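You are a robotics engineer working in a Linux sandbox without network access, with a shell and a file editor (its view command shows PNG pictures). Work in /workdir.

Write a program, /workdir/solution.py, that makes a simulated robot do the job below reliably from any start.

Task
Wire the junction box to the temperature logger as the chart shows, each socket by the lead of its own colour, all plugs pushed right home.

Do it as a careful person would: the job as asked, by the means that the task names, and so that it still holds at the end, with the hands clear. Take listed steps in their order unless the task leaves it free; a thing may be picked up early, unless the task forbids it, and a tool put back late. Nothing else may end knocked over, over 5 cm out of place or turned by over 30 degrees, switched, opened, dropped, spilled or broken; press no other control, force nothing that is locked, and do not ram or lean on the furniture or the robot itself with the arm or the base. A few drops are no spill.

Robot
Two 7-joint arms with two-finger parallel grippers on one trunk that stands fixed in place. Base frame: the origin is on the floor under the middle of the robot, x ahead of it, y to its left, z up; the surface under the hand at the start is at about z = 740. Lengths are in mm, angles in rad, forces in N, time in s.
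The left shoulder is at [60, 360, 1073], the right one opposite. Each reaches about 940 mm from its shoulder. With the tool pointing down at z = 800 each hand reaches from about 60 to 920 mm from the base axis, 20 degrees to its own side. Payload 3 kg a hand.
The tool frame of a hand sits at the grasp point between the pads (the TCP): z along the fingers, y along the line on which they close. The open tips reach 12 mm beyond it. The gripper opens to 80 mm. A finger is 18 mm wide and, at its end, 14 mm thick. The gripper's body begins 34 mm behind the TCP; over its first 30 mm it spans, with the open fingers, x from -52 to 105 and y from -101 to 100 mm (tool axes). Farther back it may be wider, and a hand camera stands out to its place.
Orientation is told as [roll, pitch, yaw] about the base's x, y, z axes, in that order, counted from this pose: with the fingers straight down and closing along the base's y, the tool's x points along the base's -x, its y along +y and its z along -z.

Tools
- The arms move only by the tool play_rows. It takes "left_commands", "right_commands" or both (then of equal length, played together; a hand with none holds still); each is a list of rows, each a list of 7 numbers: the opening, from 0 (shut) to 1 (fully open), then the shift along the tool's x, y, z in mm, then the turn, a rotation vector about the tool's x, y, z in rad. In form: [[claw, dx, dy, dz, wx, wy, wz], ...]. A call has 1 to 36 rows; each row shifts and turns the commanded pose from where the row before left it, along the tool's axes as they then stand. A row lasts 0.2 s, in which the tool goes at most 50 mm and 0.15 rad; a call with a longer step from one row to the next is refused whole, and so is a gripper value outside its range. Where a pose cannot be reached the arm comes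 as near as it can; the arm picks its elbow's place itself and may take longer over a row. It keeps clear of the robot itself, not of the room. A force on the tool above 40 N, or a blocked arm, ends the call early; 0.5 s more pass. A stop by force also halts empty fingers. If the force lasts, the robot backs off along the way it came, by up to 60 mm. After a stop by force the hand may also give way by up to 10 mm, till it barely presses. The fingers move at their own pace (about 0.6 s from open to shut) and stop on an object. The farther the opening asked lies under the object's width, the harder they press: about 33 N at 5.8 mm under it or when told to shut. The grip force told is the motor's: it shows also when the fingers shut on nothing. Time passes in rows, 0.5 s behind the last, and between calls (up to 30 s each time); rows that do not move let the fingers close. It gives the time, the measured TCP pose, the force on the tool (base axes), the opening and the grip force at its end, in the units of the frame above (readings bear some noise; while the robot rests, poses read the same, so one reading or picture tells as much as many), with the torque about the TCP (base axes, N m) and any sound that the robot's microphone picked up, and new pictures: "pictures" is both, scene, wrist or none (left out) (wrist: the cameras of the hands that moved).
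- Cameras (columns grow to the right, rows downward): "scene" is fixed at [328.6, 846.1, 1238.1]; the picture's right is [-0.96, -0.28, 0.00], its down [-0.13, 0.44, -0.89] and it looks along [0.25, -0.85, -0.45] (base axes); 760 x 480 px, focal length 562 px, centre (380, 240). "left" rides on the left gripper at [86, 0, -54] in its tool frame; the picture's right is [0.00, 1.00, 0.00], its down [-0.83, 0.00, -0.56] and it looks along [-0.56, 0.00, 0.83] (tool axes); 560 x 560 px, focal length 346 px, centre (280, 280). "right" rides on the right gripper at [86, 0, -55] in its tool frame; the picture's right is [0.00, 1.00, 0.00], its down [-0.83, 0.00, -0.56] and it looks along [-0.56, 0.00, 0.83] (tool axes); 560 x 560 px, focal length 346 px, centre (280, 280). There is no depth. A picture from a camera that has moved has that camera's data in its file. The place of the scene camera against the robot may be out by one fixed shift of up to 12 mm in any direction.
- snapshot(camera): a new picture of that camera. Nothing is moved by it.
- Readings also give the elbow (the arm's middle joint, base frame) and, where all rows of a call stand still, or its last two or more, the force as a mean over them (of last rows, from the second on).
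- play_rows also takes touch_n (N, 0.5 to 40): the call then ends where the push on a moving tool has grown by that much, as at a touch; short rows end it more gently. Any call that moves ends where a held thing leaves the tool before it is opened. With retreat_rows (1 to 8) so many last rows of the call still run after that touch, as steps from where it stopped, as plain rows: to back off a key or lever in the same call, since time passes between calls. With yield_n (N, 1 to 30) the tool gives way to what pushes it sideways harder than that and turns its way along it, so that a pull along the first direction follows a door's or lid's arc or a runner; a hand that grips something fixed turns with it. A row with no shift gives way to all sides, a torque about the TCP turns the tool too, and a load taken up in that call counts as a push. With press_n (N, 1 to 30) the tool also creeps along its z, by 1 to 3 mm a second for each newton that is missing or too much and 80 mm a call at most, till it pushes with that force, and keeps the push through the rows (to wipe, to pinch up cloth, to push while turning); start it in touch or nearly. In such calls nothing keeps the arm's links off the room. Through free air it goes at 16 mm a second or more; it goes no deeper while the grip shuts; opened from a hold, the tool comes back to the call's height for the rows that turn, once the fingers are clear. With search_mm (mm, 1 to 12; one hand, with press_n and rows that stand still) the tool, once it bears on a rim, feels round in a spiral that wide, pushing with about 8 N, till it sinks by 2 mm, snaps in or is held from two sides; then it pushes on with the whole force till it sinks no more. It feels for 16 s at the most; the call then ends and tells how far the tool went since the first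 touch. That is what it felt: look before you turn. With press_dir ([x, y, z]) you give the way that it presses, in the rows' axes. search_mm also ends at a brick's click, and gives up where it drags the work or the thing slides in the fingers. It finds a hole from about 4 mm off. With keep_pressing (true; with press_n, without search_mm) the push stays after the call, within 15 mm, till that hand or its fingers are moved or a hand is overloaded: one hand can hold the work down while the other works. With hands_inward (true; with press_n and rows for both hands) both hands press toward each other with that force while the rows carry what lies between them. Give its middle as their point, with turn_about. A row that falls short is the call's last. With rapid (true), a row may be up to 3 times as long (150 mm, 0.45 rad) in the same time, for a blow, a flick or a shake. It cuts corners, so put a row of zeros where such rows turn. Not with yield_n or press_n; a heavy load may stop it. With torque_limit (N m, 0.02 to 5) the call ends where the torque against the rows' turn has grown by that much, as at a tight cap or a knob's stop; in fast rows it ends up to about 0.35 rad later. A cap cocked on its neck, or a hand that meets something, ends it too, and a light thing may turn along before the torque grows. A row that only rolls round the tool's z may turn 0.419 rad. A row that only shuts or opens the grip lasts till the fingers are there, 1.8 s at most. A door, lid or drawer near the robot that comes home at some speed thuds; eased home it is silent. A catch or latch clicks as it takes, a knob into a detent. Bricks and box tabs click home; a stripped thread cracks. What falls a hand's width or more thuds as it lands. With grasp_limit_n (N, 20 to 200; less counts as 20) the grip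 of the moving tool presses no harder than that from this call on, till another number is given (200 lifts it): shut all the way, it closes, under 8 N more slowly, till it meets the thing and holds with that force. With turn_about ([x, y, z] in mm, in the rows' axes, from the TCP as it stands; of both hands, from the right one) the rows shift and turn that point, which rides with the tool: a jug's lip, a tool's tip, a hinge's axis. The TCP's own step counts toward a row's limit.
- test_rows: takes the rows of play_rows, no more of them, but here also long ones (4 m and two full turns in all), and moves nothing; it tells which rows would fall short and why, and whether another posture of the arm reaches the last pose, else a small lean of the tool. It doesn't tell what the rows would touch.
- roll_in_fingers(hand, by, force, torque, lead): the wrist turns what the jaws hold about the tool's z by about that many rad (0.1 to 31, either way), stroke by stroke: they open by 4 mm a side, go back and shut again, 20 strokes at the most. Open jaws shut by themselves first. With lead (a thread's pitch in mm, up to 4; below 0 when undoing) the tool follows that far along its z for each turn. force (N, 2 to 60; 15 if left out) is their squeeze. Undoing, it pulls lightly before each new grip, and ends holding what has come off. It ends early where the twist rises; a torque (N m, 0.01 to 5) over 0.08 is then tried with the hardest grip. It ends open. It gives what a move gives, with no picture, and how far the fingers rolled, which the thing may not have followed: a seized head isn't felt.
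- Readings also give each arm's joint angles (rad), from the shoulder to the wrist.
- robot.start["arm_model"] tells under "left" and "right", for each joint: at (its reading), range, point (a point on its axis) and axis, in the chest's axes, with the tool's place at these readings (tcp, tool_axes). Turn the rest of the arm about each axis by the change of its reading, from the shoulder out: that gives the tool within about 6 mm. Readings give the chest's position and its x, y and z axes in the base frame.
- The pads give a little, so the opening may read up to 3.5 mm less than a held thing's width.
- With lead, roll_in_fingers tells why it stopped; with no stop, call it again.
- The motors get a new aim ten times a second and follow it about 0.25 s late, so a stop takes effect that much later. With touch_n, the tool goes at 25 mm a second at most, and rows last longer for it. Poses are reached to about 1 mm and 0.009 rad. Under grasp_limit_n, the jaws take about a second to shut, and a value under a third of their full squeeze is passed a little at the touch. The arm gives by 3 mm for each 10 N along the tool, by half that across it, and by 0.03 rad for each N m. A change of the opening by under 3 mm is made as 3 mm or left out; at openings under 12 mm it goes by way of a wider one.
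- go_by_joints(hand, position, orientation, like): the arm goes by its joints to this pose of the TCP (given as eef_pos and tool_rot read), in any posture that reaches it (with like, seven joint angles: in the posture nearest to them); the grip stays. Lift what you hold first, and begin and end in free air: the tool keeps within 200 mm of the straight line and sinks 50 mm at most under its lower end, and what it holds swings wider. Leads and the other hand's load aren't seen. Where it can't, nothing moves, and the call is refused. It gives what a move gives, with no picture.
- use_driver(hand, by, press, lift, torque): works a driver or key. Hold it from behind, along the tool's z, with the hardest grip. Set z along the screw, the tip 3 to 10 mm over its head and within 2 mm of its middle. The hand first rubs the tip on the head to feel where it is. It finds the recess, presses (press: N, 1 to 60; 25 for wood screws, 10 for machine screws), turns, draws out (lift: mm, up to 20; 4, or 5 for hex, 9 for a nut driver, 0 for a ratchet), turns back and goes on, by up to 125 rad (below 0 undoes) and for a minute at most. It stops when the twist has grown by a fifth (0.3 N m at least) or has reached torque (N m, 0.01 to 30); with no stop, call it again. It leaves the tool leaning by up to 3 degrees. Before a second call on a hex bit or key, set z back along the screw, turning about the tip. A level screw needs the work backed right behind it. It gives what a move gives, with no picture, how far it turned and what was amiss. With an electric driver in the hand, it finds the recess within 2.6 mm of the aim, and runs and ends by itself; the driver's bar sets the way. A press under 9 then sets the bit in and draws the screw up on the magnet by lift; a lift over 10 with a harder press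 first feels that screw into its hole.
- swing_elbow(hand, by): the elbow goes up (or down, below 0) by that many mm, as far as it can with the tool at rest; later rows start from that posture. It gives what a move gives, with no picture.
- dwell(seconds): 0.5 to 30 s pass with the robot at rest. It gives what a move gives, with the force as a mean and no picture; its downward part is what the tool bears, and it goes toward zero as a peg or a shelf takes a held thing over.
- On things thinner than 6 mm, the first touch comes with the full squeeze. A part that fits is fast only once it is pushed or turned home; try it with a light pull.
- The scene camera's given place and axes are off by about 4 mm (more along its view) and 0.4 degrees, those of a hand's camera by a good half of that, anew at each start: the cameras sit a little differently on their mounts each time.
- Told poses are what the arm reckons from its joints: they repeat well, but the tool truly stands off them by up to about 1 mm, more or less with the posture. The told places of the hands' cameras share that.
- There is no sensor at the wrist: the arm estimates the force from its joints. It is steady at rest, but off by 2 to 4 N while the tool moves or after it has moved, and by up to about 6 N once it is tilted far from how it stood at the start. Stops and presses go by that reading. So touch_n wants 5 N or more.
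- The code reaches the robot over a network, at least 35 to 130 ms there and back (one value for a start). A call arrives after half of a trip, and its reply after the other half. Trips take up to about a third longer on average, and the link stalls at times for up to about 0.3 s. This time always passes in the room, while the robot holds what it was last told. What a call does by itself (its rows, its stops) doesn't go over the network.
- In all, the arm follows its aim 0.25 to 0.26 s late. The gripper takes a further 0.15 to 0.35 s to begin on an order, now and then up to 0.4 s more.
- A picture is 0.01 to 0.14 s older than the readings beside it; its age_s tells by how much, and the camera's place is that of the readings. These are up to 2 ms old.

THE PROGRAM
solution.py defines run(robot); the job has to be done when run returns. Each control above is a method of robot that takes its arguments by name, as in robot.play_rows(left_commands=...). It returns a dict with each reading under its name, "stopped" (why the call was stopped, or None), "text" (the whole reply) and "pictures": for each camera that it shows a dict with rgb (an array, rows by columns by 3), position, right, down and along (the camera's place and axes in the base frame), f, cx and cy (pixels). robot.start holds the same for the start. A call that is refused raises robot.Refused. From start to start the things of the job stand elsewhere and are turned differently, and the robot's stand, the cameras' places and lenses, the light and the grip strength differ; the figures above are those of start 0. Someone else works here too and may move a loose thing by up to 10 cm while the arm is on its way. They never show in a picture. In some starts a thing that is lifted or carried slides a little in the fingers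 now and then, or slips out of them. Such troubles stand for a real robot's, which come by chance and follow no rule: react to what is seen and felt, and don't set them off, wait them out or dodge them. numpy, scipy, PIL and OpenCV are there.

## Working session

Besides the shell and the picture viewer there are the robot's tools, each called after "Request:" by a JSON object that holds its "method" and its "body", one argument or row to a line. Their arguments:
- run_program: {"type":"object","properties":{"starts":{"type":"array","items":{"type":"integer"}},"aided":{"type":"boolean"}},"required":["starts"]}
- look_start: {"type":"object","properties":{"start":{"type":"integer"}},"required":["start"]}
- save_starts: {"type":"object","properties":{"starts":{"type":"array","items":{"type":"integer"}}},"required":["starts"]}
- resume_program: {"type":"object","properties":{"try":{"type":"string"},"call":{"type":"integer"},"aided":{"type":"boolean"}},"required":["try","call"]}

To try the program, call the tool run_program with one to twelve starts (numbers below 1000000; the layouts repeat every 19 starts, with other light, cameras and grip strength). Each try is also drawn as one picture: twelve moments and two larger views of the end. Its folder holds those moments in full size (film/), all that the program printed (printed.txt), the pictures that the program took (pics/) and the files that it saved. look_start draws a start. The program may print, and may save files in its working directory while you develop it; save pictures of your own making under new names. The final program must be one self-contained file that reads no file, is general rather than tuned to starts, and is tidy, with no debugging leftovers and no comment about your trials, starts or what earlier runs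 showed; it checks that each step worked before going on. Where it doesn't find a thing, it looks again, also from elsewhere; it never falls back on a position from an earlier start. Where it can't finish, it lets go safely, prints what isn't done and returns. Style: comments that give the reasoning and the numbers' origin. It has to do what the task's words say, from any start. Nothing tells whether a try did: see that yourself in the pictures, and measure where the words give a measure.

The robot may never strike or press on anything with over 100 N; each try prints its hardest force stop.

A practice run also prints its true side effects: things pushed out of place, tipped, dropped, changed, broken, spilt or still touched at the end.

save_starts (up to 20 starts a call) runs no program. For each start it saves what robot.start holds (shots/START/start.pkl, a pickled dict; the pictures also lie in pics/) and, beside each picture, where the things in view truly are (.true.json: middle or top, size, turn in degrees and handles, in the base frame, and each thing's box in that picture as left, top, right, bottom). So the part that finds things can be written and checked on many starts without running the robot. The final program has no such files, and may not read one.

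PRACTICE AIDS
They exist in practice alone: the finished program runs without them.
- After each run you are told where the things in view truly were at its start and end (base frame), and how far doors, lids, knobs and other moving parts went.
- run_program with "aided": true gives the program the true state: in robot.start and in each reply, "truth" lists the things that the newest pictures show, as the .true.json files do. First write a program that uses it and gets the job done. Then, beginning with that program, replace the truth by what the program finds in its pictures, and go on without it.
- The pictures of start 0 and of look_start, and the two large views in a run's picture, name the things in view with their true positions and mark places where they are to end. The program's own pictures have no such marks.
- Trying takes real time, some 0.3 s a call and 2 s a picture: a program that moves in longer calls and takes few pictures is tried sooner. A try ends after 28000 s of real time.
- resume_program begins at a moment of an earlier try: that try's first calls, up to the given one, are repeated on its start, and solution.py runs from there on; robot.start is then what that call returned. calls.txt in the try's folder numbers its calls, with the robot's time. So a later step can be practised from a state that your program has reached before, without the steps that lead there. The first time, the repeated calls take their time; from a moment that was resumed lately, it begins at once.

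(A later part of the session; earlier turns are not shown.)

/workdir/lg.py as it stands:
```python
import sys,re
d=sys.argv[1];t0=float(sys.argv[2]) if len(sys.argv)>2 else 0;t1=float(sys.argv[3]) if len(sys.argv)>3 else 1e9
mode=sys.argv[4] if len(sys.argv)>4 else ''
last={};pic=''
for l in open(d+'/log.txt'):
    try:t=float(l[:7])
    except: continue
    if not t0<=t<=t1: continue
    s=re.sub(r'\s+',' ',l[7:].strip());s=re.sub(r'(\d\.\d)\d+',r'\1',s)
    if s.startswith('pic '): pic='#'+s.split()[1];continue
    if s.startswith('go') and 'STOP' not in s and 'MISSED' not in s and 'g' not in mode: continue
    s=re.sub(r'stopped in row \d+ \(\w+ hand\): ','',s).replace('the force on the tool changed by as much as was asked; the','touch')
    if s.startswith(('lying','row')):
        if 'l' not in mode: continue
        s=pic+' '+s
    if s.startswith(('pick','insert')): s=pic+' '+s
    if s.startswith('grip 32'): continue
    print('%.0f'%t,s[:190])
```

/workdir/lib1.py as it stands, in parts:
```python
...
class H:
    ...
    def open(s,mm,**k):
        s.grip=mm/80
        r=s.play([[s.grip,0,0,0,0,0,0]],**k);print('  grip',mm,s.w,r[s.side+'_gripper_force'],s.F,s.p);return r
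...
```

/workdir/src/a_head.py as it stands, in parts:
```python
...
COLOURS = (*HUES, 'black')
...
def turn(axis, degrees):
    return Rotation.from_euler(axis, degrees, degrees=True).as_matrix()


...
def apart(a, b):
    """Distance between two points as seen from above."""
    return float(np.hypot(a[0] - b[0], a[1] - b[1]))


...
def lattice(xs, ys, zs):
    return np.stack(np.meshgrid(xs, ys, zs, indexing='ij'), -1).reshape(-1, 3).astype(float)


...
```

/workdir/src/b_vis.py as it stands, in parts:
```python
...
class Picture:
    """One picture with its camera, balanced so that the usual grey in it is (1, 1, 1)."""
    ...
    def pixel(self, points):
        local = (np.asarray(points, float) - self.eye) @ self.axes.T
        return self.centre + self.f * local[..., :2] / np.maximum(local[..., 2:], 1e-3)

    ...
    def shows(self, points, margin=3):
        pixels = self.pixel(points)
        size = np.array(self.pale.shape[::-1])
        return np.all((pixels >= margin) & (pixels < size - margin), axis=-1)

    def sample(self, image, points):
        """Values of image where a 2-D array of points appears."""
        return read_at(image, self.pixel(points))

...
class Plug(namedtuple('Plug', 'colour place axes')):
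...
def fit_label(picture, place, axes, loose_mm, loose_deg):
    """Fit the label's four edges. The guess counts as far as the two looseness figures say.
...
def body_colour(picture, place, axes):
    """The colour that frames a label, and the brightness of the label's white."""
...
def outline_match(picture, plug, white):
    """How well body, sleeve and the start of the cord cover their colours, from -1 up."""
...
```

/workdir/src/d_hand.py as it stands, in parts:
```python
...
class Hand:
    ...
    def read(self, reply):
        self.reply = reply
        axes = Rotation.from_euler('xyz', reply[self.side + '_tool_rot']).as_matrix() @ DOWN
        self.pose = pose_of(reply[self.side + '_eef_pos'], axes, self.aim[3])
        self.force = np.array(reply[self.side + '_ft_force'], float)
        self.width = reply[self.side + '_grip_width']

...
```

View /workdir/runs/007_start8/film.png

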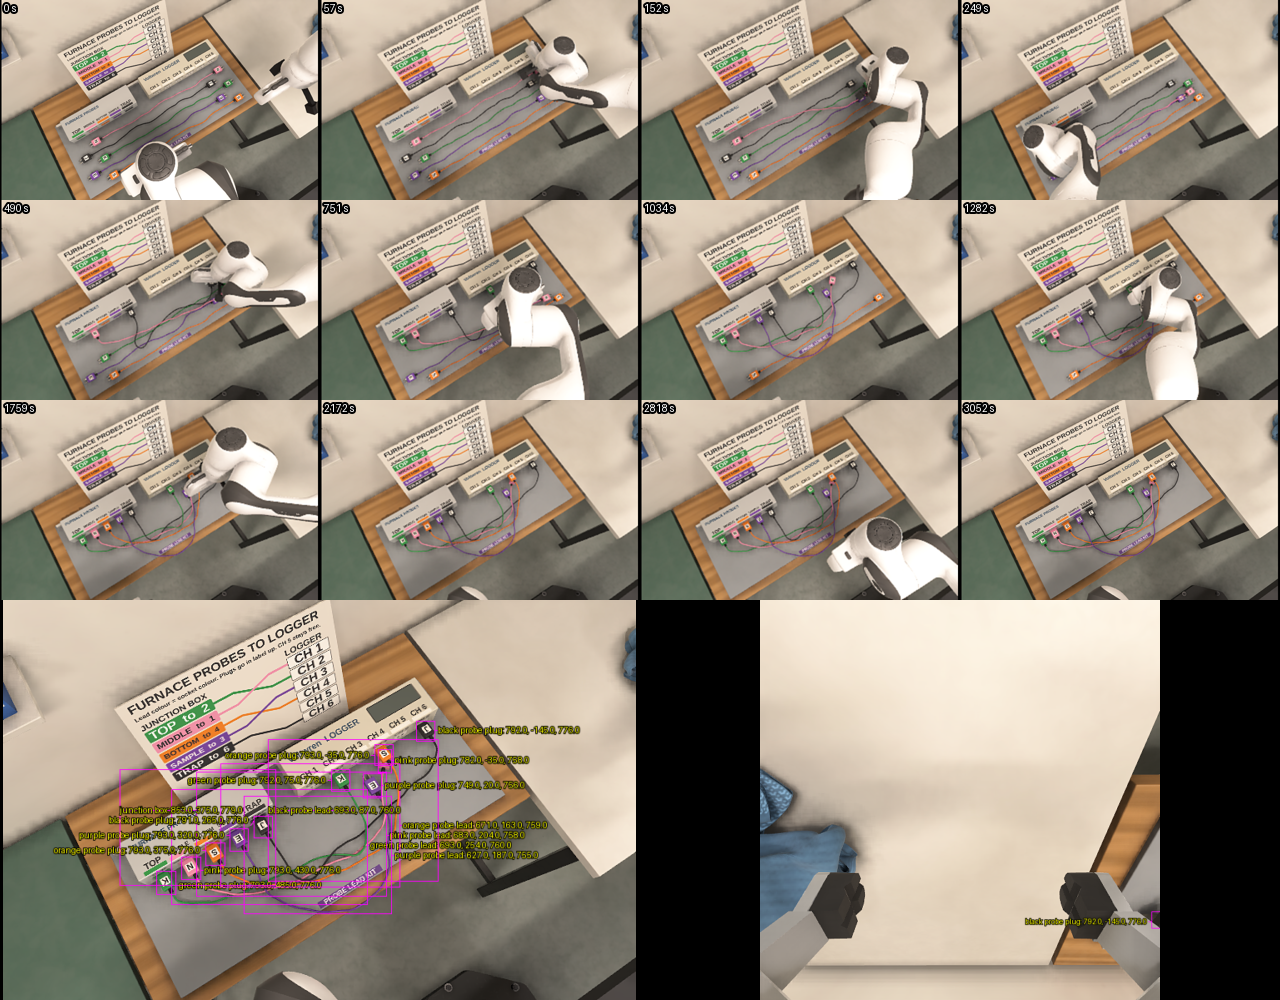

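```bash
cd /workdir && python3 lg.py runs/007_start8 700 1500 l | grep -v "row junction" | cut -c1-170 | head -220
```

```text
706 #90 pick: seen [687.6 440.7 763.7 ] 89.6 tilt [-0.4 0.3] expected [687.3 441.9 763. ] 89.5
710 grip 0 24.4 [0.9 2.3 3.9]
717 #91 insert: held [-3.2 -0.8 -0.2] [-0.7 0.1 -0.8] holes 0.9 socket [807.3 483.8 775.5] [-0.5 -0.2 0.5] 0.0
718 #92 insert: held [-3.1 -1.2 0.1] [-0.7 0.2 -0.9] holes 0.8 socket [806.5 483.7 775.8] [-1.3 -0.3 0.8] 0.3
721 push 5.0 depth 3.6 [-3.5 0.2 2.3]
723 push 15.5 depth 12.7 [-7.8 1.6 4.4]
724 push 17.0 depth 14.4 [-8.7 1.4 4.1] SNAP
729 #93 lying orange 611,443/90; purple 650,525/88
732 #94 lying orange 611,443/90; purple 650,525/88
732 == connect purple junction box 3
736 #95 lying orange 612,443/90; purple 650,525/88
743 #96 row logger [809.1 129.3 775. ] -0.0 {1: ('green', -0.4), 5: ('black', 0.2)}
743 #96 lying orange 613,-158/-89
751 #97 row logger [806.7 129.0 775. ] -0.3 {1: ('green', -0.4), 5: ('black', -0.1)}
751 #97 lying purple 654,-63/-102; pink 638,-113/-96
751 direct left 0
757 #98 pick: seen [650.1 523.2 763.3] 88.1 tilt [0.0 0.0] expected [650.1 524.6 763. ] 88.0
761 go left STOP touch c [650.0 520.5 762.6 88.1 0. 0. ] miss [-0.8 -0.1 0.1 -0.0 0.1 0.1] F [-1.1 1.5 1.3] w 32.0 str 534 q7 75
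761 grip 0 24.4 [-1.2 1.3 0.9]
768 #99 insert: held [-3.1 -0.8 -0.5] [-0.7 -0.1 -0.3] holes 0.9 socket [807.5 318.9 775.4] [ 1.0 -0.1 0.4] 0.0
770 #100 insert: held [-2.9 -0.6 -0.7] [-0.8 -0.2 -0.3] holes 0.9 socket [807.7 318.9 775.3] [ 1.2 -0.1 0.3] 0.0
773 push 5.0 depth 4.5 [-1.6 0. 0.8]
774 push 15.5 depth 12.9 [-12. 1.8 2.5] SNAP
781 #101 lying orange 611,443/90; black 801,256/-91
788 #102 lying orange 614,-158/-89; purple 656,-64/-102; black 805,-157/-90; pink 640,-112/-96
797 #103 lying orange 612,-157/-90; purple 655,-63/-102; black 807,-159/-90; pink 639,-112/-95
806 #104 lying orange 614,-158/-89; purple 657,-64/-102; black 802,-154/-90; pink 640,-112/-96
814 #105 lying orange 612,443/89
821 #106 row logger [809.6 129.2 775. ] -0.1 {1: ('green', -0.4), 5: ('black', 0.1)}
821 #106 lying orange 614,-158/-90; purple 657,-64/-102; pink 640,-111/-95
821 == connect purple logger 2
821 direct left 14
832 #107 pick: seen [655.1 -63.3 763.7] -102.3 tilt [0.0 0.1] expected [656.6 -63.5 763. ] -102.0
835 grip 0 24.4 [1.1 1.7 2.4]
842 #108 insert: plug not seen
855 #109 lying orange 613,-158/-90; black 804,-157/-90; pink 783,-35/-44
864 #110 row logger [807.6 128.7 775. ] -0.2 {1: ('green', -0.6), 5: ('black', 0.0)}
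864 #110 lying orange 612,-158/-89; pink 781,-35/-45
864 == connect purple logger 2
869 #111 lying orange 612,443/90
876 #112 row logger [808.8 128.7 775. ] -0.0 {1: ('green', -0.5), 5: ('black', 0.0)}
876 #112 lying orange 613,-158/-90; pink 783,-34/-43
884 #113 row logger [806.5 128.9 775. ] -0.3 {1: ('green', -0.7), 5: ('black', -0.1)}
884 #113 lying pink 780,-35/-44
892 #114 lying orange 613,-158/-90; pink 784,-32/-43
898 #115 lying orange 611,443/90; black 803,248/-90
902 #116 lying orange 612,442/90
910 #117 lying orange 614,-158/-90; pink 785,-33/-43
918 #118 lying orange 610,-157/-90
925 #119 lying orange 613,-158/-90
930 #120 lying orange 611,443/90
935 #121 lying black 798,262/-91
943 #122 row logger [808.7 129.0 775. ] -0.1 {1: ('green', -0.4), 5: ('black', 0.2)}
943 #122 lying pink 783,-34/-43
952 #123 lying purple 745,19/-1; black 799,276/-91; pink 780,-35/-43
952 direct left 14
956 #124 pick: not seen
965 #125 lying orange 614,-158/-90; black 805,-157/-90; pink 783,-35/-44
975 #126 row logger [807.6 128.9 775. ] -0.3 {1: ('green', -0.6), 5: ('black', 0.1)}
975 #126 lying orange 611,-158/-90; pink 781,-35/-44
975 == connect purple logger 2
979 #127 lying orange 612,443/89; black 805,261/-91
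986 #128 row logger [809.1 129.0 775. ] -0.1 {1: ('green', -0.5), 5: ('black', 0.1)}
986 #128 lying orange 613,-158/-90; pink 783,-34/-44
995 #129 row logger [806.9 129.0 775. ] -0.3 {1: ('green', -0.6), 5: ('black', 0.0)}
995 #129 lying pink 781,-35/-44
1002 #130 lying orange 613,-158/-90; pink 783,-32/-43
1009 #131 lying orange 611,443/90; black 804,248/-89
1013 #132 lying orange 612,442/90
1020 #133 lying orange 614,-158/-89
1028 #134 lying orange 610,-157/-90; pink 781,-35/-45
1036 #135 lying orange 614,-157/-89
1041 #136 lying orange 611,443/90
1045 #137 lying black 799,262/-90
1052 #138 row logger [808.5 129.1 775. ] -0.0 {1: ('green', -0.4), 5: ('black', 0.0)}
1052 #138 lying pink 783,-34/-43
1061 #139 lying purple 744,19/-2; black 799,276/-91; pink 780,-35/-43
1061 direct left 14
1066 #140 pick: not seen
1073 #141 lying orange 614,-158/-89; black 804,-157/-90; pink 783,-35/-44
1083 #142 row logger [806.8 128.8 775. ] -0.2 {1: ('green', -0.7), 5: ('black', 0.1)}
1083 #142 lying orange 611,-158/-90; pink 781,-35/-45
1083 == connect purple logger 2
1088 #143 lying orange 612,443/90; black 804,261/-91
1095 #144 row logger [809.3 129.5 775. ] -0.1 {1: ('green', -0.4), 5: ('black', 0.2)}
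1095 #144 lying orange 613,-158/-90; pink 783,-34/-44
1103 #145 row logger [806.8 129.2 775. ] -0.3 {1: ('green', -0.6), 5: ('black', 0.0)}
1103 #145 lying pink 780,-35/-44
1111 #146 lying orange 613,-158/-89; pink 783,-32/-42
1117 #147 lying orange 611,443/90
1120 #148 lying orange 612,442/90; pink 779,-35/-45
1127 #149 lying orange 613,-158/-90; pink 785,-33/-43
1135 #150 lying orange 610,-157/-91
1142 #151 lying orange 614,-157/-89
1148 #152 lying orange 611,443/90
1152 #153 lying black 798,262/-91
1160 #154 row logger [808.7 129.1 775. ] -0.0 {1: ('green', -0.5), 5: ('black', 0.1)}
1160 #154 lying pink 783,-34/-43
1168 #155 lying purple 744,19/-1; black 799,276/-91; pink 780,-35/-44
1168 direct left 14
1173 #156 pick: not seen
1181 #157 lying orange 613,-158/-90; black 804,-157/-90; pink 782,-35/-44
1191 #158 row logger [807.7 128.9 775. ] -0.3 {1: ('green', -0.6), 5: ('black', -0.0)}
1191 #158 lying orange 611,-158/-90; pink 781,-35/-44
1191 == connect purple logger 2
1196 #159 lying orange 612,443/90
1203 #160 row logger [809.5 129.3 775. ] -0.1 {1: ('green', -0.4), 5: ('black', 0.1)}
1203 #160 lying orange 614,-158/-90; pink 784,-34/-44
1211 #161 lying black 804,-164/-89; pink 780,-35/-45
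1219 #162 lying orange 614,-158/-90; pink 784,-32/-43
1225 #163 lying orange 611,443/90; black 804,249/-89
1229 #164 lying orange 612,442/90; pink 779,-35/-45
1236 #165 lying orange 614,-158/-90
1244 #166 lying orange 610,-157/-90
1251 #167 lying orange 613,-158/-89
1256 #168 lying orange 611,443/90
1260 #169 lying black 799,262/-91
1268 #170 row logger [809.2 128.9 775. ] -0.1 {1: ('green', -0.4), 5: ('black', 0.1)}
1268 #170 lying pink 783,-34/-43
1277 #171 lying purple 744,19/-1; black 799,276/-90; pink 780,-35/-44
1277 direct left 14
1282 #172 pick: not seen
1290 #173 lying orange 613,-158/-90; black 804,-157/-90; pink 783,-35/-44
1300 #174 lying orange 611,-158/-90; black 807,-159/-90; pink 782,-35/-45
1310 #175 lying orange 614,-158/-90; black 801,-154/-90; pink 782,-35/-44
1318 #176 lying orange 611,443/90; black 804,262/-90
1326 #177 row logger [809.4 129.2 775. ] -0.1 {1: ('green', -0.5), 5: ('black', 0.2)}
1326 #177 lying orange 614,-158/-90; pink 784,-34/-44
1326 == connect purple logger 2
1333 #178 lying orange 612,443/90
1340 #179 row logger [809.2 129.1 775. ] -0.1 {1: ('green', -0.4), 5: ('black', 0.0)}
1340 #179 lying orange 613,-158/-90; pink 783,-34/-44
1348 #180 row logger [806.6 128.9 775. ] -0.3 {1: ('green', -0.6), 5: ('black', 0.0)}
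1348 #180 lying pink 780,-35/-45
1356 #181 lying orange 614,-158/-89; pink 784,-32/-43
1362 #182 lying orange 611,443/90; black 804,248/-90
1366 #183 lying orange 611,442/90; pink 779,-35/-45
1372 #184 lying orange 614,-158/-90; pink 786,-33/-43
1380 #185 lying orange 610,-157/-91
1388 #186 lying orange 614,-158/-89
1393 #187 lying orange 611,443/90
1397 #188 lying
1405 #189 row logger [808.9 128.8 775. ] -0.1 {1: ('green', -0.4), 5: ('black', 0.2)}
1405 #189 lying pink 783,-34/-43
1414 #190 lying purple 745,19/-1; black 799,276/-91; pink 780,-35/-43
1414 direct left 14
1418 #191 pick: not seen
1426 #192 lying orange 614,-158/-90; black 804,-157/-90; pink 783,-35/-44
1436 #193 row logger [807.7 128.9 775. ] -0.3 {1: ('green', -0.5), 5: ('black', 0.1)}
1436 #193 lying orange 611,-158/-89; pink 781,-35/-44
1436 == connect purple logger 2
1440 #194 lying orange 612,443/90; black 805,261/-91
1446 #195 row logger [809.3 129.2 775. ] -0.1 {1: ('green', -0.5), 5: ('black', 0.2)}
1446 #195 lying orange 614,-158/-90; pink 784,-34/-44
1455 #196 row logger [806.3 129.3 775. ] -0.3 {1: ('green', -0.5), 5: ('black', 0.0)}
1455 #196 lying pink 780,-35/-44
1462 #197 lying orange 614,-158/-89; pink 784,-32/-43
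1468 #198 lying orange 611,443/90
1472 #199 lying orange 612,442/89
1480 #200 lying orange 614,-158/-90; pink 786,-33/-43
1488 #201 lying orange 610,-157/-90
1495 #202 lying orange 613,-158/-89
1500 #203 lying orange 611,443/90
```

```bash
cd /workdir && cat > show.py <<'EOF'
import sys,pickle,cv2,numpy as np
d=sys.argv[1]; ns=[int(a) for a in sys.argv[2].split(',')]; out=sys.argv[3] if len(sys.argv)>3 else 'show.png'
cols=int(sys.argv[4]) if len(sys.argv)>4 else 3
ims=[]
for n in ns:
    p=pickle.load(open(f'{d}/p{n:03d}.pkl','rb')); im=cv2.imdecode(p['rgb'],1)[...,::-1].copy()
    cv2.putText(im,f'#{n} {p["side"]}',(5,20),0,0.6,(0,255,255),2); ims.append(im)
while len(ims)%cols: ims.append(np.zeros_like(ims[0]))
cv2.imwrite(out,np.vstack([np.hstack(ims[i:i+cols]) for i in range(0,len(ims),cols)]))
EOF
python3 show.py runs/007_start8 43,72,93,108,109,124
```

```text
(no output)
```

View /workdir/show.png

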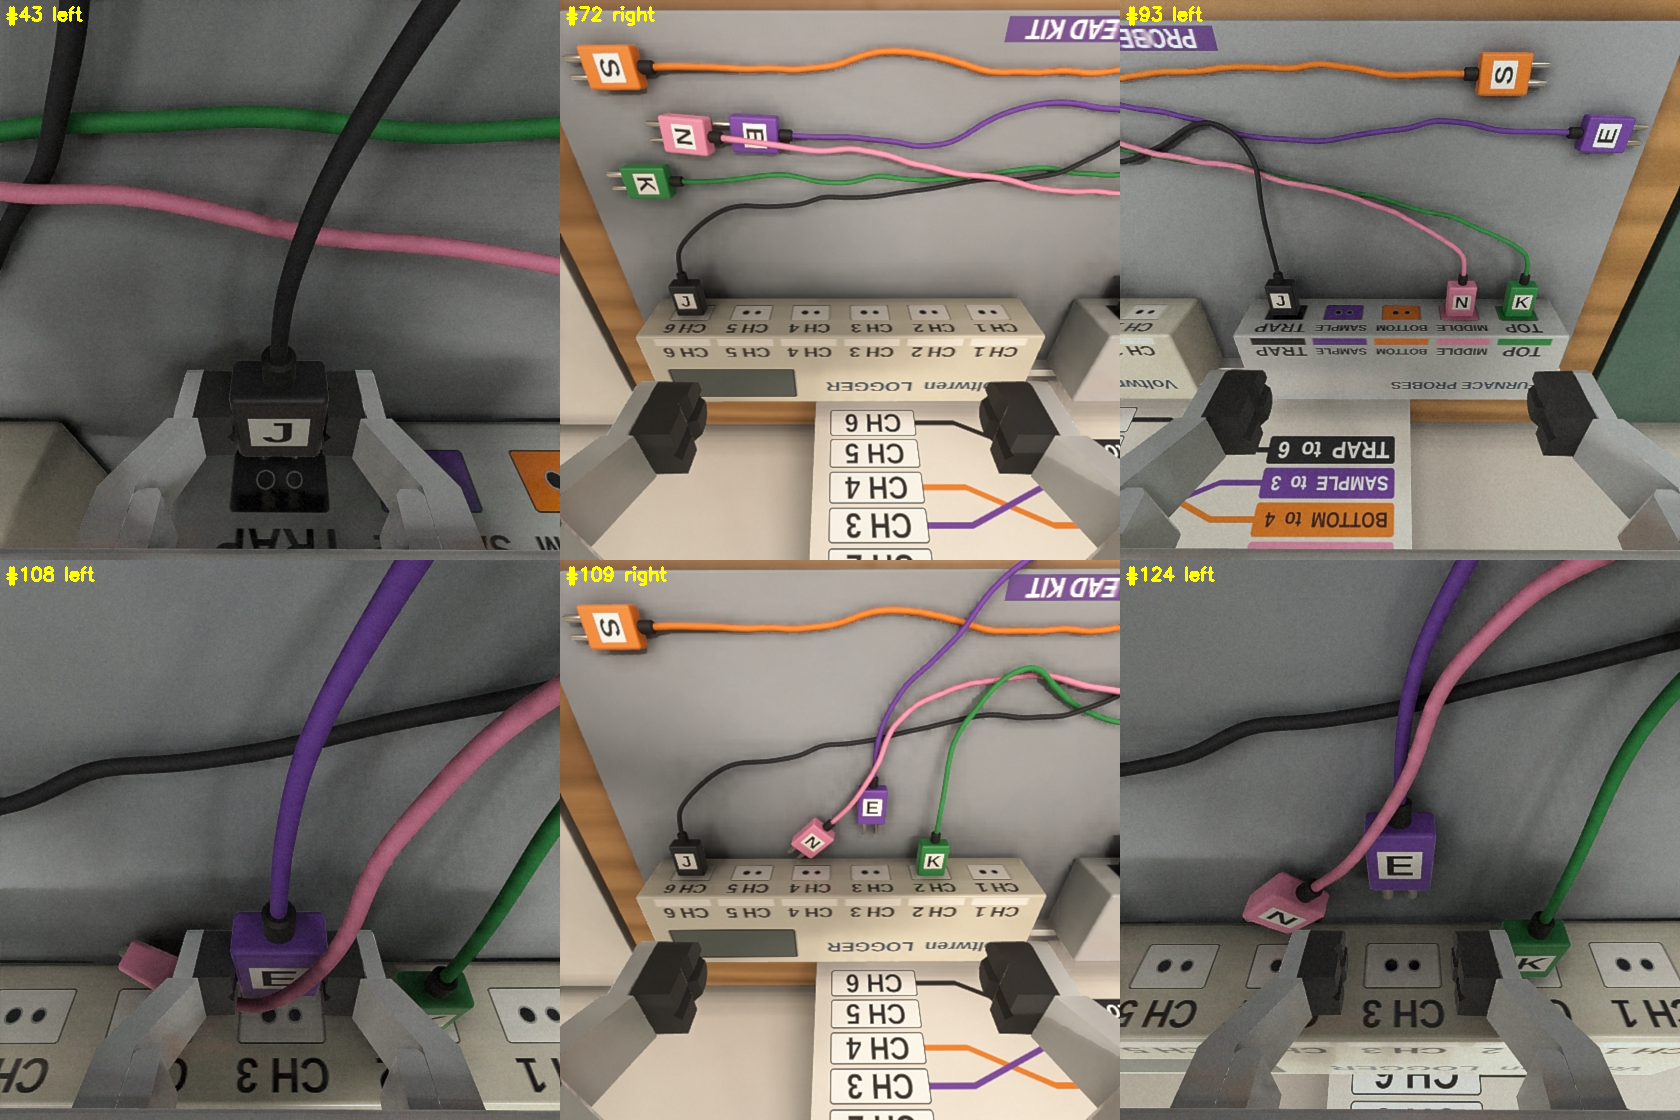

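```bash
cd /workdir && cat t1.py; python3 - <<'EOF'
import pickle,glob
for d in ('runs/007_start8','runs/007_start9'):
    print(d,len(glob.glob(d+'/p*.pkl')))
p=pickle.load(open('runs/007_start8/p109.pkl','rb'))
for t in p['truth']: print(t)
EOF
```

```text
import pickle,glob,sys,time
exec(open('src/a_head.py').read()+open('src/b_vis.py').read())
np.set_printoptions(precision=2,suppress=True,linewidth=220)
files=sorted(sum([glob.glob(g) for g in sys.argv[1:]],[]))
st={}
for f in files:
    c=pickle.load(open(f,'rb'));pic=Picture(c);DBG.clear();t0=time.time()
    ps=find_plugs(pic,LYING_Z);dt=time.time()-t0
    tr=[]
    for t in c['truth']:
        if 'plug' in t['name']:
            y=t['yaw']+90;p=np.array(t['centre'])-2.5*heading(y);p[2]+=7 if p[2]<758 else 6.5
            tr.append((t['name'].split()[0],p,y))
    used=set()
    for col,p,y in tr:
        m=[i for i,q in enumerate(ps) if q.colour==col and apart(pic.slide(q.place,p[2]),p)<12]
        px=pic.pixel(p)
        if not m:
            if pic.shows(p,20) and px[1]<365: print(f,'MISS',col,p,px)
            continue
        q=ps[m[0]];used.add(m[0]);d=DBG[m[0]]
        e=np.r_[(pic.slide(q.place,p[2])-p)[:2],q.place[2]-p[2],wrap(q.yaw-y),d[2],d[3],d[4][0],d[4][0]-d[4][1]]
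        st.setdefault(col,[]).append(e)
        if abs(e[3])>6 or e[7]<0.15: print(f,'BAD',col,p,px,e)
    for i,q in enumerate(ps):
        if i not in used: print(f,'FALSE',DBG[i],pic.pixel(q.place))
print('dt',dt,'cols dx dy dz dyaw found score match margin')
for k,v in st.items():
    v=np.array(v);print(k,len(v),'\n',v.min(0),'\n',np.median(v,0),'\n',v.max(0))
runs/007_start8 432
runs/007_start9 229
{'name': 'green probe lead', 'centre': [693.0, 254.0, 760.0], 'corners': [[738.0, 478.0, 773.0], [648.0, 104.0, 762.0], [764.0, 75.0, 776.0], [765.0, 485.0, 776.0]], 'top_z': 776.0}
{'name': 'green probe plug', 'centre': [793.0, 485.0, 776.0], 'size': [25.0, 13.0, 58.0], 'yaw': -90.0, 'tilt': 90, 'foot_top_z': [769.0, 783.0]}
{'name': 'green probe plug', 'centre': [792.0, 75.0, 776.0], 'size': [25.0, 13.0, 58.0], 'yaw': -90.0, 'tilt': 90, 'foot_top_z': [769.0, 783.0]}
{'name': 'pink probe lead', 'centre': [683.0, 204.0, 758.0], 'corners': [[734.0, 420.0, 772.0], [673.0, 38.0, 756.0], [762.0, -16.0, 762.0], [765.0, 430.0, 776.0]], 'top_z': 776.0}
{'name': 'pink probe plug', 'centre': [793.0, 430.0, 776.0], 'size': [25.0, 13.0, 58.0], 'yaw': -90.0, 'tilt': 90, 'foot_top_z': [769.0, 782.0]}
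{'name': 'pink probe plug', 'centre': [782.0, -35.0, 758.0], 'size': [25.0, 13.0, 58.0], 'yaw': -133.0, 'tilt': 83, 'foot_top_z': [748.0, 768.0]}
{'name': 'orange probe lead', 'centre': [611.0, 143.0, 753.0], 'corners': [[612.0, 418.0, 756.0], [613.0, -132.0, 756.0], [613.0, -132.0, 756.0], [612.0, 418.0, 756.0]], 'top_z': 756.0}
{'name': 'orange probe plug', 'centre': [612.0, 446.0, 756.0], 'size': [25.0, 13.0, 58.0], 'yaw': 0.0, 'tilt': 90, 'foot_top_z': [750.0, 763.0]}
{'name': 'orange probe plug', 'centre': [613.0, -160.0, 756.0], 'size': [25.0, 13.0, 58.0], 'yaw': -180.0, 'tilt': 90, 'foot_top_z': [750.0, 763.0]}
{'name': 'purple probe lead', 'centre': [629.0, 194.0, 756.0], 'corners': [[584.0, 99.0, 753.0], [721.0, 20.0, 756.0], [765.0, 321.0, 776.0], [618.0, 309.0, 757.0]], 'top_z': 776.0}
{'name': 'purple probe plug', 'centre': [793.0, 320.0, 776.0], 'size': [25.0, 13.0, 58.0], 'yaw': -91.0, 'tilt': 90, 'foot_top_z': [769.0, 783.0]}
{'name': 'purple probe plug', 'centre': [749.0, 20.0, 756.0], 'size': [25.0, 13.0, 58.0], 'yaw': -91.0, 'tilt': 90, 'foot_top_z': [750.0, 763.0]}
{'name': 'black probe lead', 'centre': [693.0, 87.0, 759.0], 'corners': [[653.0, 251.0, 756.0], [733.0, -135.0, 772.0], [764.0, -145.0, 776.0], [763.0, 265.0, 776.0]], 'top_z': 776.0}
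{'name': 'black probe plug', 'centre': [791.0, 265.0, 776.0], 'size': [25.0, 13.0, 58.0], 'yaw': -90.0, 'tilt': 90, 'foot_top_z': [769.0, 783.0]}
{'name': 'black probe plug', 'centre': [792.0, -145.0, 776.0], 'size': [25.0, 13.0, 58.0], 'yaw': -90.0, 'tilt': 90, 'foot_top_z': [769.0, 783.0]}
{'name': 'temperature logger', 'centre': [853.0, -8.0, 779.0], 'size': [355.0, 90.0, 58.0], 'yaw': -90.0, 'tilt': 0, 'foot_top_z': [750.0, 808.0]}
```

```bash
cd /workdir && cat > tk.py <<'EOF'
import pickle,cv2,numpy as np,glob
def load(f):
    c=pickle.load(open(f,'rb'))
    if c['rgb'].ndim!=3: c['rgb']=cv2.imdecode(c['rgb'],1)
    c['shift']=c['R']@c['err'] if 'err' in c else np.zeros(3)
    return c
def trueplugs(c):
    out=[]
    for t in c['truth'] or []:
        if 'plug' in t['name']:
            y=t['yaw']+90;h=np.array([np.cos(np.radians(y)),np.sin(np.radians(y)),0]);p=np.array(t['centre'],float)-2.5*h;p[2]+=7 if p[2]<758 else 6.5
            out.append((t['name'].split()[0],p,y,t['tilt']))
    return out
EOF
cat > t8.py <<'EOF'
# stage-by-stage look at the detector on true plugs
import sys,time
from tk import *
from multiprocessing import Pool
exec(open('src/a_head.py').read()+open('src/b_vis.py').read())
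np.set_printoptions(precision=2,suppress=True,linewidth=220)
def one(f):
    c=load(f);pic=Picture(c,c['shift']);out=[]
    close=c['p'][2]<860
    for col,p,y,tilt in trueplugs(c):
        px=pic.pixel(p)
        if not pic.shows(p,20) or (px[1]>365 and not close) or np.linalg.norm(p-pic.eye)>420: continue
        if close and apart(p,c['p'])>40: continue
        pl,ax,found=fit_label(pic,p,turn('z',y),10,(5,5,15))
        colour,white=body_colour(pic,pl,ax)
        m=[outline_match(pic,Plug(col,pl,ax@turn('z',90*k)),white) for k in range(4)]
        out.append((f[5:],col,colour,p,px,found,white,np.array(m),close))
    return out
if __name__=='__main__':
    files=sorted(sum([glob.glob(g) for g in sys.argv[1:]],[]))
    res=sum(Pool(2).map(one,files),[])
    pickle.dump(res,open('t8.pkl','wb'))
    for col in COLOURS:
        r=[x for x in res if x[1]==col and x[5]>0.6]
        m=np.array([x[7] for x in r])
        print(col,len(r),'of',sum(x[1]==col for x in res),'colour ok',sum(x[2]==col for x in r),'match pct',np.percentile(m[:,0],[0,1,5,25,50]),'margin',np.percentile(m[:,0]-m[:,1:].max(1),[0,1,5,25,50]))
EOF
time python3 t8.py 'runs/007_start8/p*.pkl' 'runs/007_start9/p*.pkl'
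```

```text
green 436 of 440 colour ok 435 match pct [-0.18  0.29  0.42  0.5   0.55] margin [-0.24  0.04  0.21  0.29  0.46]
pink 328 of 414 colour ok 320 match pct [0.11 0.17 0.45 0.57 0.63] margin [-0.05  0.04  0.19  0.29  0.42]
orange 388 of 414 colour ok 388 match pct [-0.11  0.32  0.37  0.53  0.7 ] margin [-0.14  0.09  0.15  0.33  0.59]
purple 449 of 462 colour ok 445 match pct [-0.49 -0.23 -0.18  0.08  0.53] margin [-0.37 -0.08  0.05  0.18  0.37]
black 429 of 441 colour ok 429 match pct [0.53 0.55 0.59 0.68 0.78] margin [-0.21 -0.14 -0.1   0.05  0.36]
real	0m40.689s
user	1m15.297s
sys	0m3.227s
```

```bash
cd /workdir && cat > t9.py <<'EOF'
import sys
from tk import *
exec(open('src/a_head.py').read()+open('src/b_vis.py').read())
np.set_printoptions(precision=2,suppress=True,linewidth=220)
res=pickle.load(open('t8.pkl','rb'))
bad=[x for x in res if x[5]>0.6 and (x[7][0]<0.3 or x[7][0]-x[7][1:].max()<0.1)]
import random;random.seed(1);random.shuffle(bad)
tiles=[];cnt={}
for f,col,colour,p,px,found,white,m,close in bad:
    key=(col,tuple(np.round(p/10)),close)
    cnt[key]=cnt.get(key,0)+1
    if cnt[key]>2: continue
    c=load('runs/'+f);pic=Picture(c,c['shift'])
    r=int(45*346/np.linalg.norm(p-pic.eye))
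    M=np.array([[100/r,0,100-px[0]*100/r],[0,100/r,100-px[1]*100/r]])
    t=cv2.warpAffine(np.ascontiguousarray(c['rgb'][...,::-1]),M,(200,200),flags=cv2.INTER_CUBIC)
    cv2.putText(t,f[9:-4],(2,12),0,0.45,(0,255,255),1);cv2.putText(t,str(m),(2,195),0,0.42,(0,255,255),1)
    tiles.append(t)
print(len(bad),len(tiles));tiles=tiles[:40]
while len(tiles)%8: tiles.append(0*tiles[0])
cv2.imwrite('show.png',np.vstack([np.hstack(tiles[i:i+8]) for i in range(0,len(tiles),8)]))
EOF
python3 t9.py
```

```text
304 41
```

View /workdir/show.png

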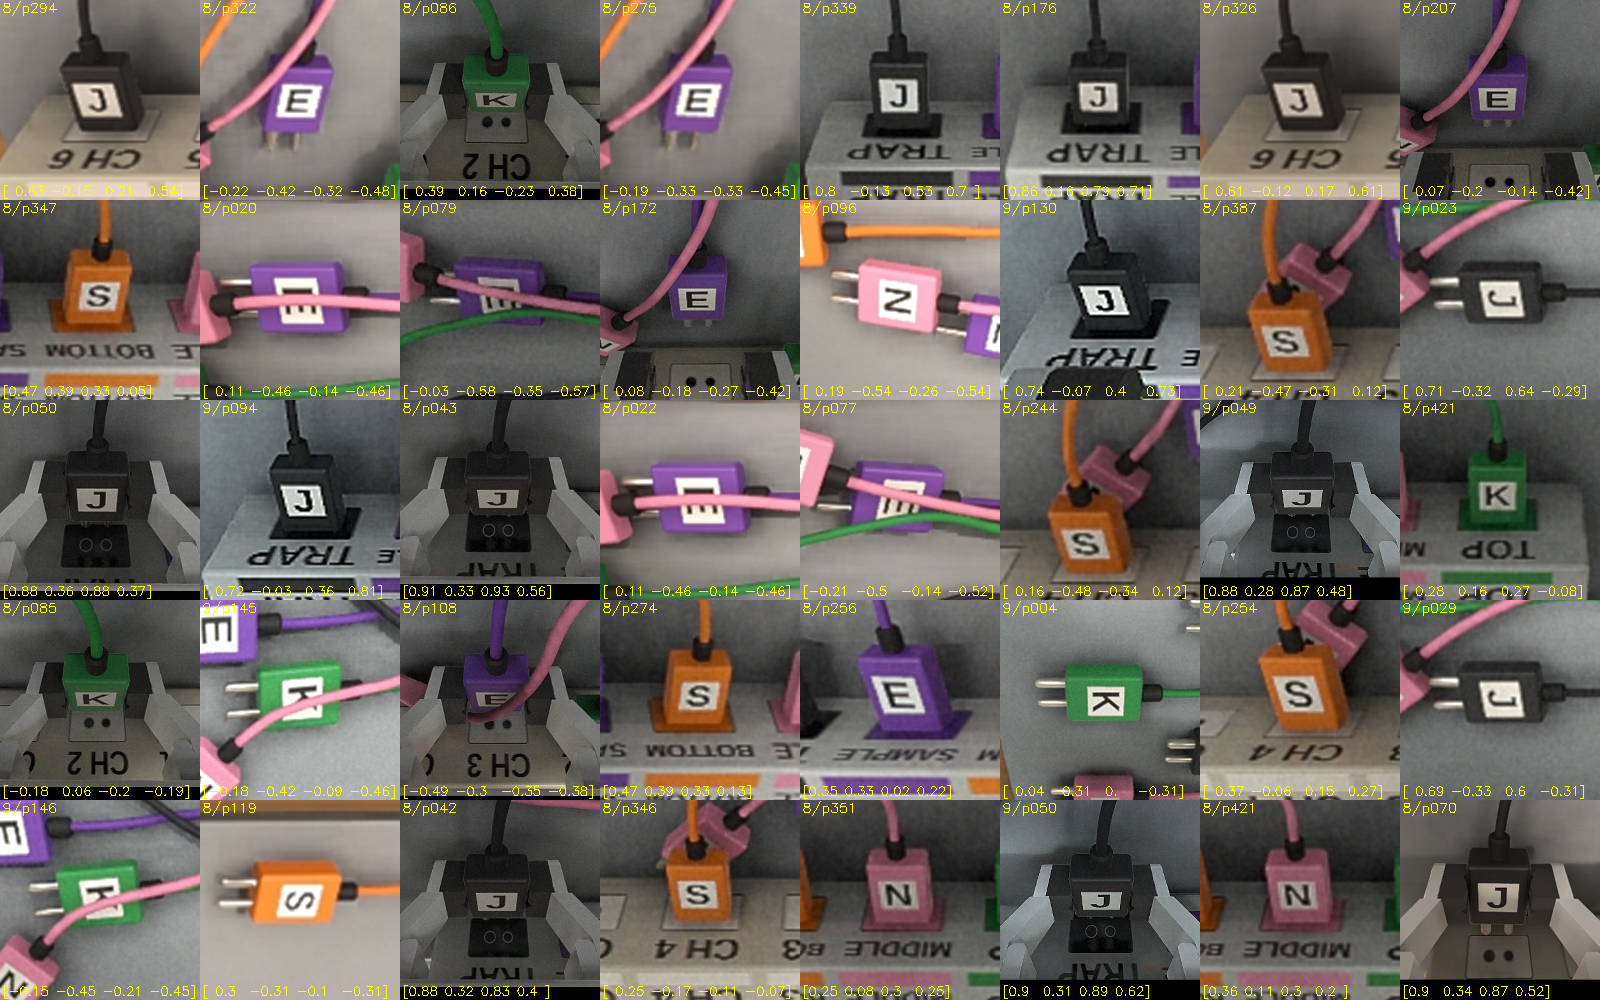

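```bash
cd /workdir && cat > t10.py <<'EOF'
import sys
from tk import *
exec(open('src/a_head.py').read()+open('src/b_vis.py').read())
res=pickle.load(open('t8.pkl','rb'))
acc={}
for f,col,colour,p,px,found,white,m,close in res:
    if not close or found<0.9 or len(acc.get(col,[]))>=12: continue
    c=load('runs/'+f);pic=Picture(c,c['shift'])
    y=[t[2] for t in trueplugs(c) if t[0]==col and apart(t[1],p)<1][0]
    pl,ax,found=fit_label(pic,p,turn('z',y),10,(5,5,15))
    g=np.arange(-80,81)*0.1
    pts=(pl+lattice(g,g,[0])@ax.T).reshape(161,161,3)
    acc.setdefault(col,[]).append(pic.sample(pic.bright,pts)/white)
tiles=[];t2=[]
for col,L in zip(COLOURS,'KNSEJ'):
    m=np.mean(acc[col],0);ink=m[12:-12,12:-12]<0.6;ii=np.argwhere(ink)+12
    print(col,len(acc[col]),(ii.min(0)-80)/10,(ii.max(0)-80)/10,ink.sum()/100)
    tiles.append(np.clip(m*255,0,255))
    im=np.full((161,161),255,np.uint8);(w,h),_=cv2.getTextSize(L,0,3.6,14);cv2.putText(im,L,(80-w//2+5,80+h//2-5),0,3.6,0,16);t2.append(im)
cv2.imwrite('show.png',np.vstack([np.hstack(tiles),np.hstack(t2)]))
print(cv2.__version__)
EOF
python3 t10.py
```

```text
green 12 [-5.8 -5.1] [5.9 5.2] 58.94
pink 12 [-5.8 -5.1] [5.7 4.8] 69.22
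orange 12 [-5.8 -5. ] [5.6 4.6] 53.15
purple 12 [-5.8 -4.6] [5.7 4.8] 61.88
black 12 [-5.8 -4.4] [5.6 3.3] 39.35
4.12.0[ WARN:0@4.680] global loadsave.cpp:1063 imwrite_ Unsupported depth image for selected encoder is fallbacked to CV_8U.
```

View /workdir/show.png

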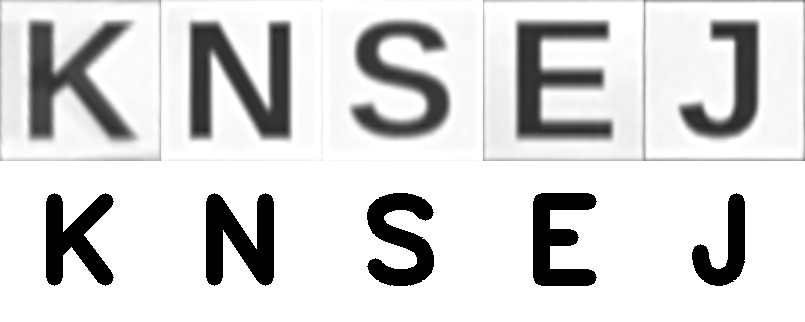

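```bash
cd /workdir && grep -n "STOP" runs/007_start9/log.txt | grep -v "as much as was asked" | cut -c1-330; grep -n "STOP" runs/007_start8/log.txt | grep -v "as much as was asked" | cut -c1-330; grep -c MISSED runs/007_start*/log.txt; python3 lg.py runs/007_start8 832 845 g | cut -c1-200; cat runs/007_start9/printed.txt | tail -20
```

```text
812: 929.7      go left STOP stopped in row 5 (left hand): the held thing left the tool; the commanded pose is now the  [644.03 275.9  799.7    0.19  -0.11  -0.32] miss [-129.33   62.7     0.3    88.97    0.11    0.21] F [ 1.2 -0.9  1.2] w 0.00 str 507 q7 99 
871: 995.1      go right STOP stopped in row 5 (right hand): the held thing left the tool; the commanded pose is now the [ 615.39 -191.31  788.6   -20.81   -0.12    5.39] miss [ -3.69  -0.49   0.5  -59.16   0.29   0.34] F [-1.  -1.  -0.5] w 0.00 str 488 q7 89 
runs/007_start8/log.txt:0
runs/007_start9/log.txt:0
833 go left [ 655.9 -60.0 780.4 -102.3 14. 0. ] miss [-0.5 -0.1 0.1 -0.1 0.2 0. ] F [1. 0.9 1.2] w 31.7 str 631 q7 -60
835 go left [ 655.9 -60.0 764.4 -102.3 14. 0. ] miss [-0.2 -0.5 0.3 -0.1 0.2 0. ] F [0.7 1.4 2.4] w 31.7 str 634 q7 -60
835 grip 0 24.4 [1.1 1.7 2.4]
841 go left [743.7 19.3 801.3 -0.3 14.2 -0.1] miss [ 0.3 -0.6 0.7 -0.0 -0.1 0.1] F [ 1.3 1.4 -2.1] w 24.2 str 639 q7 36
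842 go left [743.7 19.3 783.3 -0.3 14.2 -0.1] miss [ 0.1 -0.4 0.6 -0.1 -0.1 0.2] F [-0.2 1.7 -2.1] w 24.2 str 642 q7 37
842 #108 insert: plug not seen
843 go left [743.7 19.3 777.1 -0.3 14.2 -0.0] miss [ 0.1 -0.3 0.1 -0.1 -0.1 0.1] F [-0.4 0.9 -1.7] w 24.2 str 643 q7 37
845 go left [743.7 19.3 765.1 -0.3 14.2 -0.0] miss [ 0.3 -0.1 -0.1 -0.1 -0.1 0.1] F [-0.2 1.9 -0.4] w 24.2 str 645 q7 37
Not done: black is not home in socket 5 of the junction box; black is not home in socket 6 of the logger; orange is not home in socket 4 of the logger
pics 229 connect 87 aside 15 tries 8 snaps 8
1574.1      go right STOP stopped in row 5 (right hand): the force on the tool changed by as much as was asked; the  [ 509.62 -240.81  762.6   -89.33 
1589.2      go right STOP stopped in row 5 (right hand): the force on the tool changed by as much as was asked; the  [ 509.84 -241.04  762.6   -89.15 
1604.5      go right STOP stopped in row 5 (right hand): the force on the tool changed by as much as was asked; the  [ 509.72 -240.89  762.6   -89.02 
1619.5      go right STOP stopped in row 5 (right hand): the force on the tool changed by as much as was asked; the  [ 509.5  -241.35  762.6   -89.41 
1634.7      go right STOP stopped in row 4 (right hand): the force on the tool changed by as much as was asked; the  [ 509.8  -240.96  762.6   -89.23 
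1649.8      go right STOP stopped in row 5 (right hand): the force on the tool changed by as much as was asked; the  [ 509.64 -240.8   762.6   -89.09 
```

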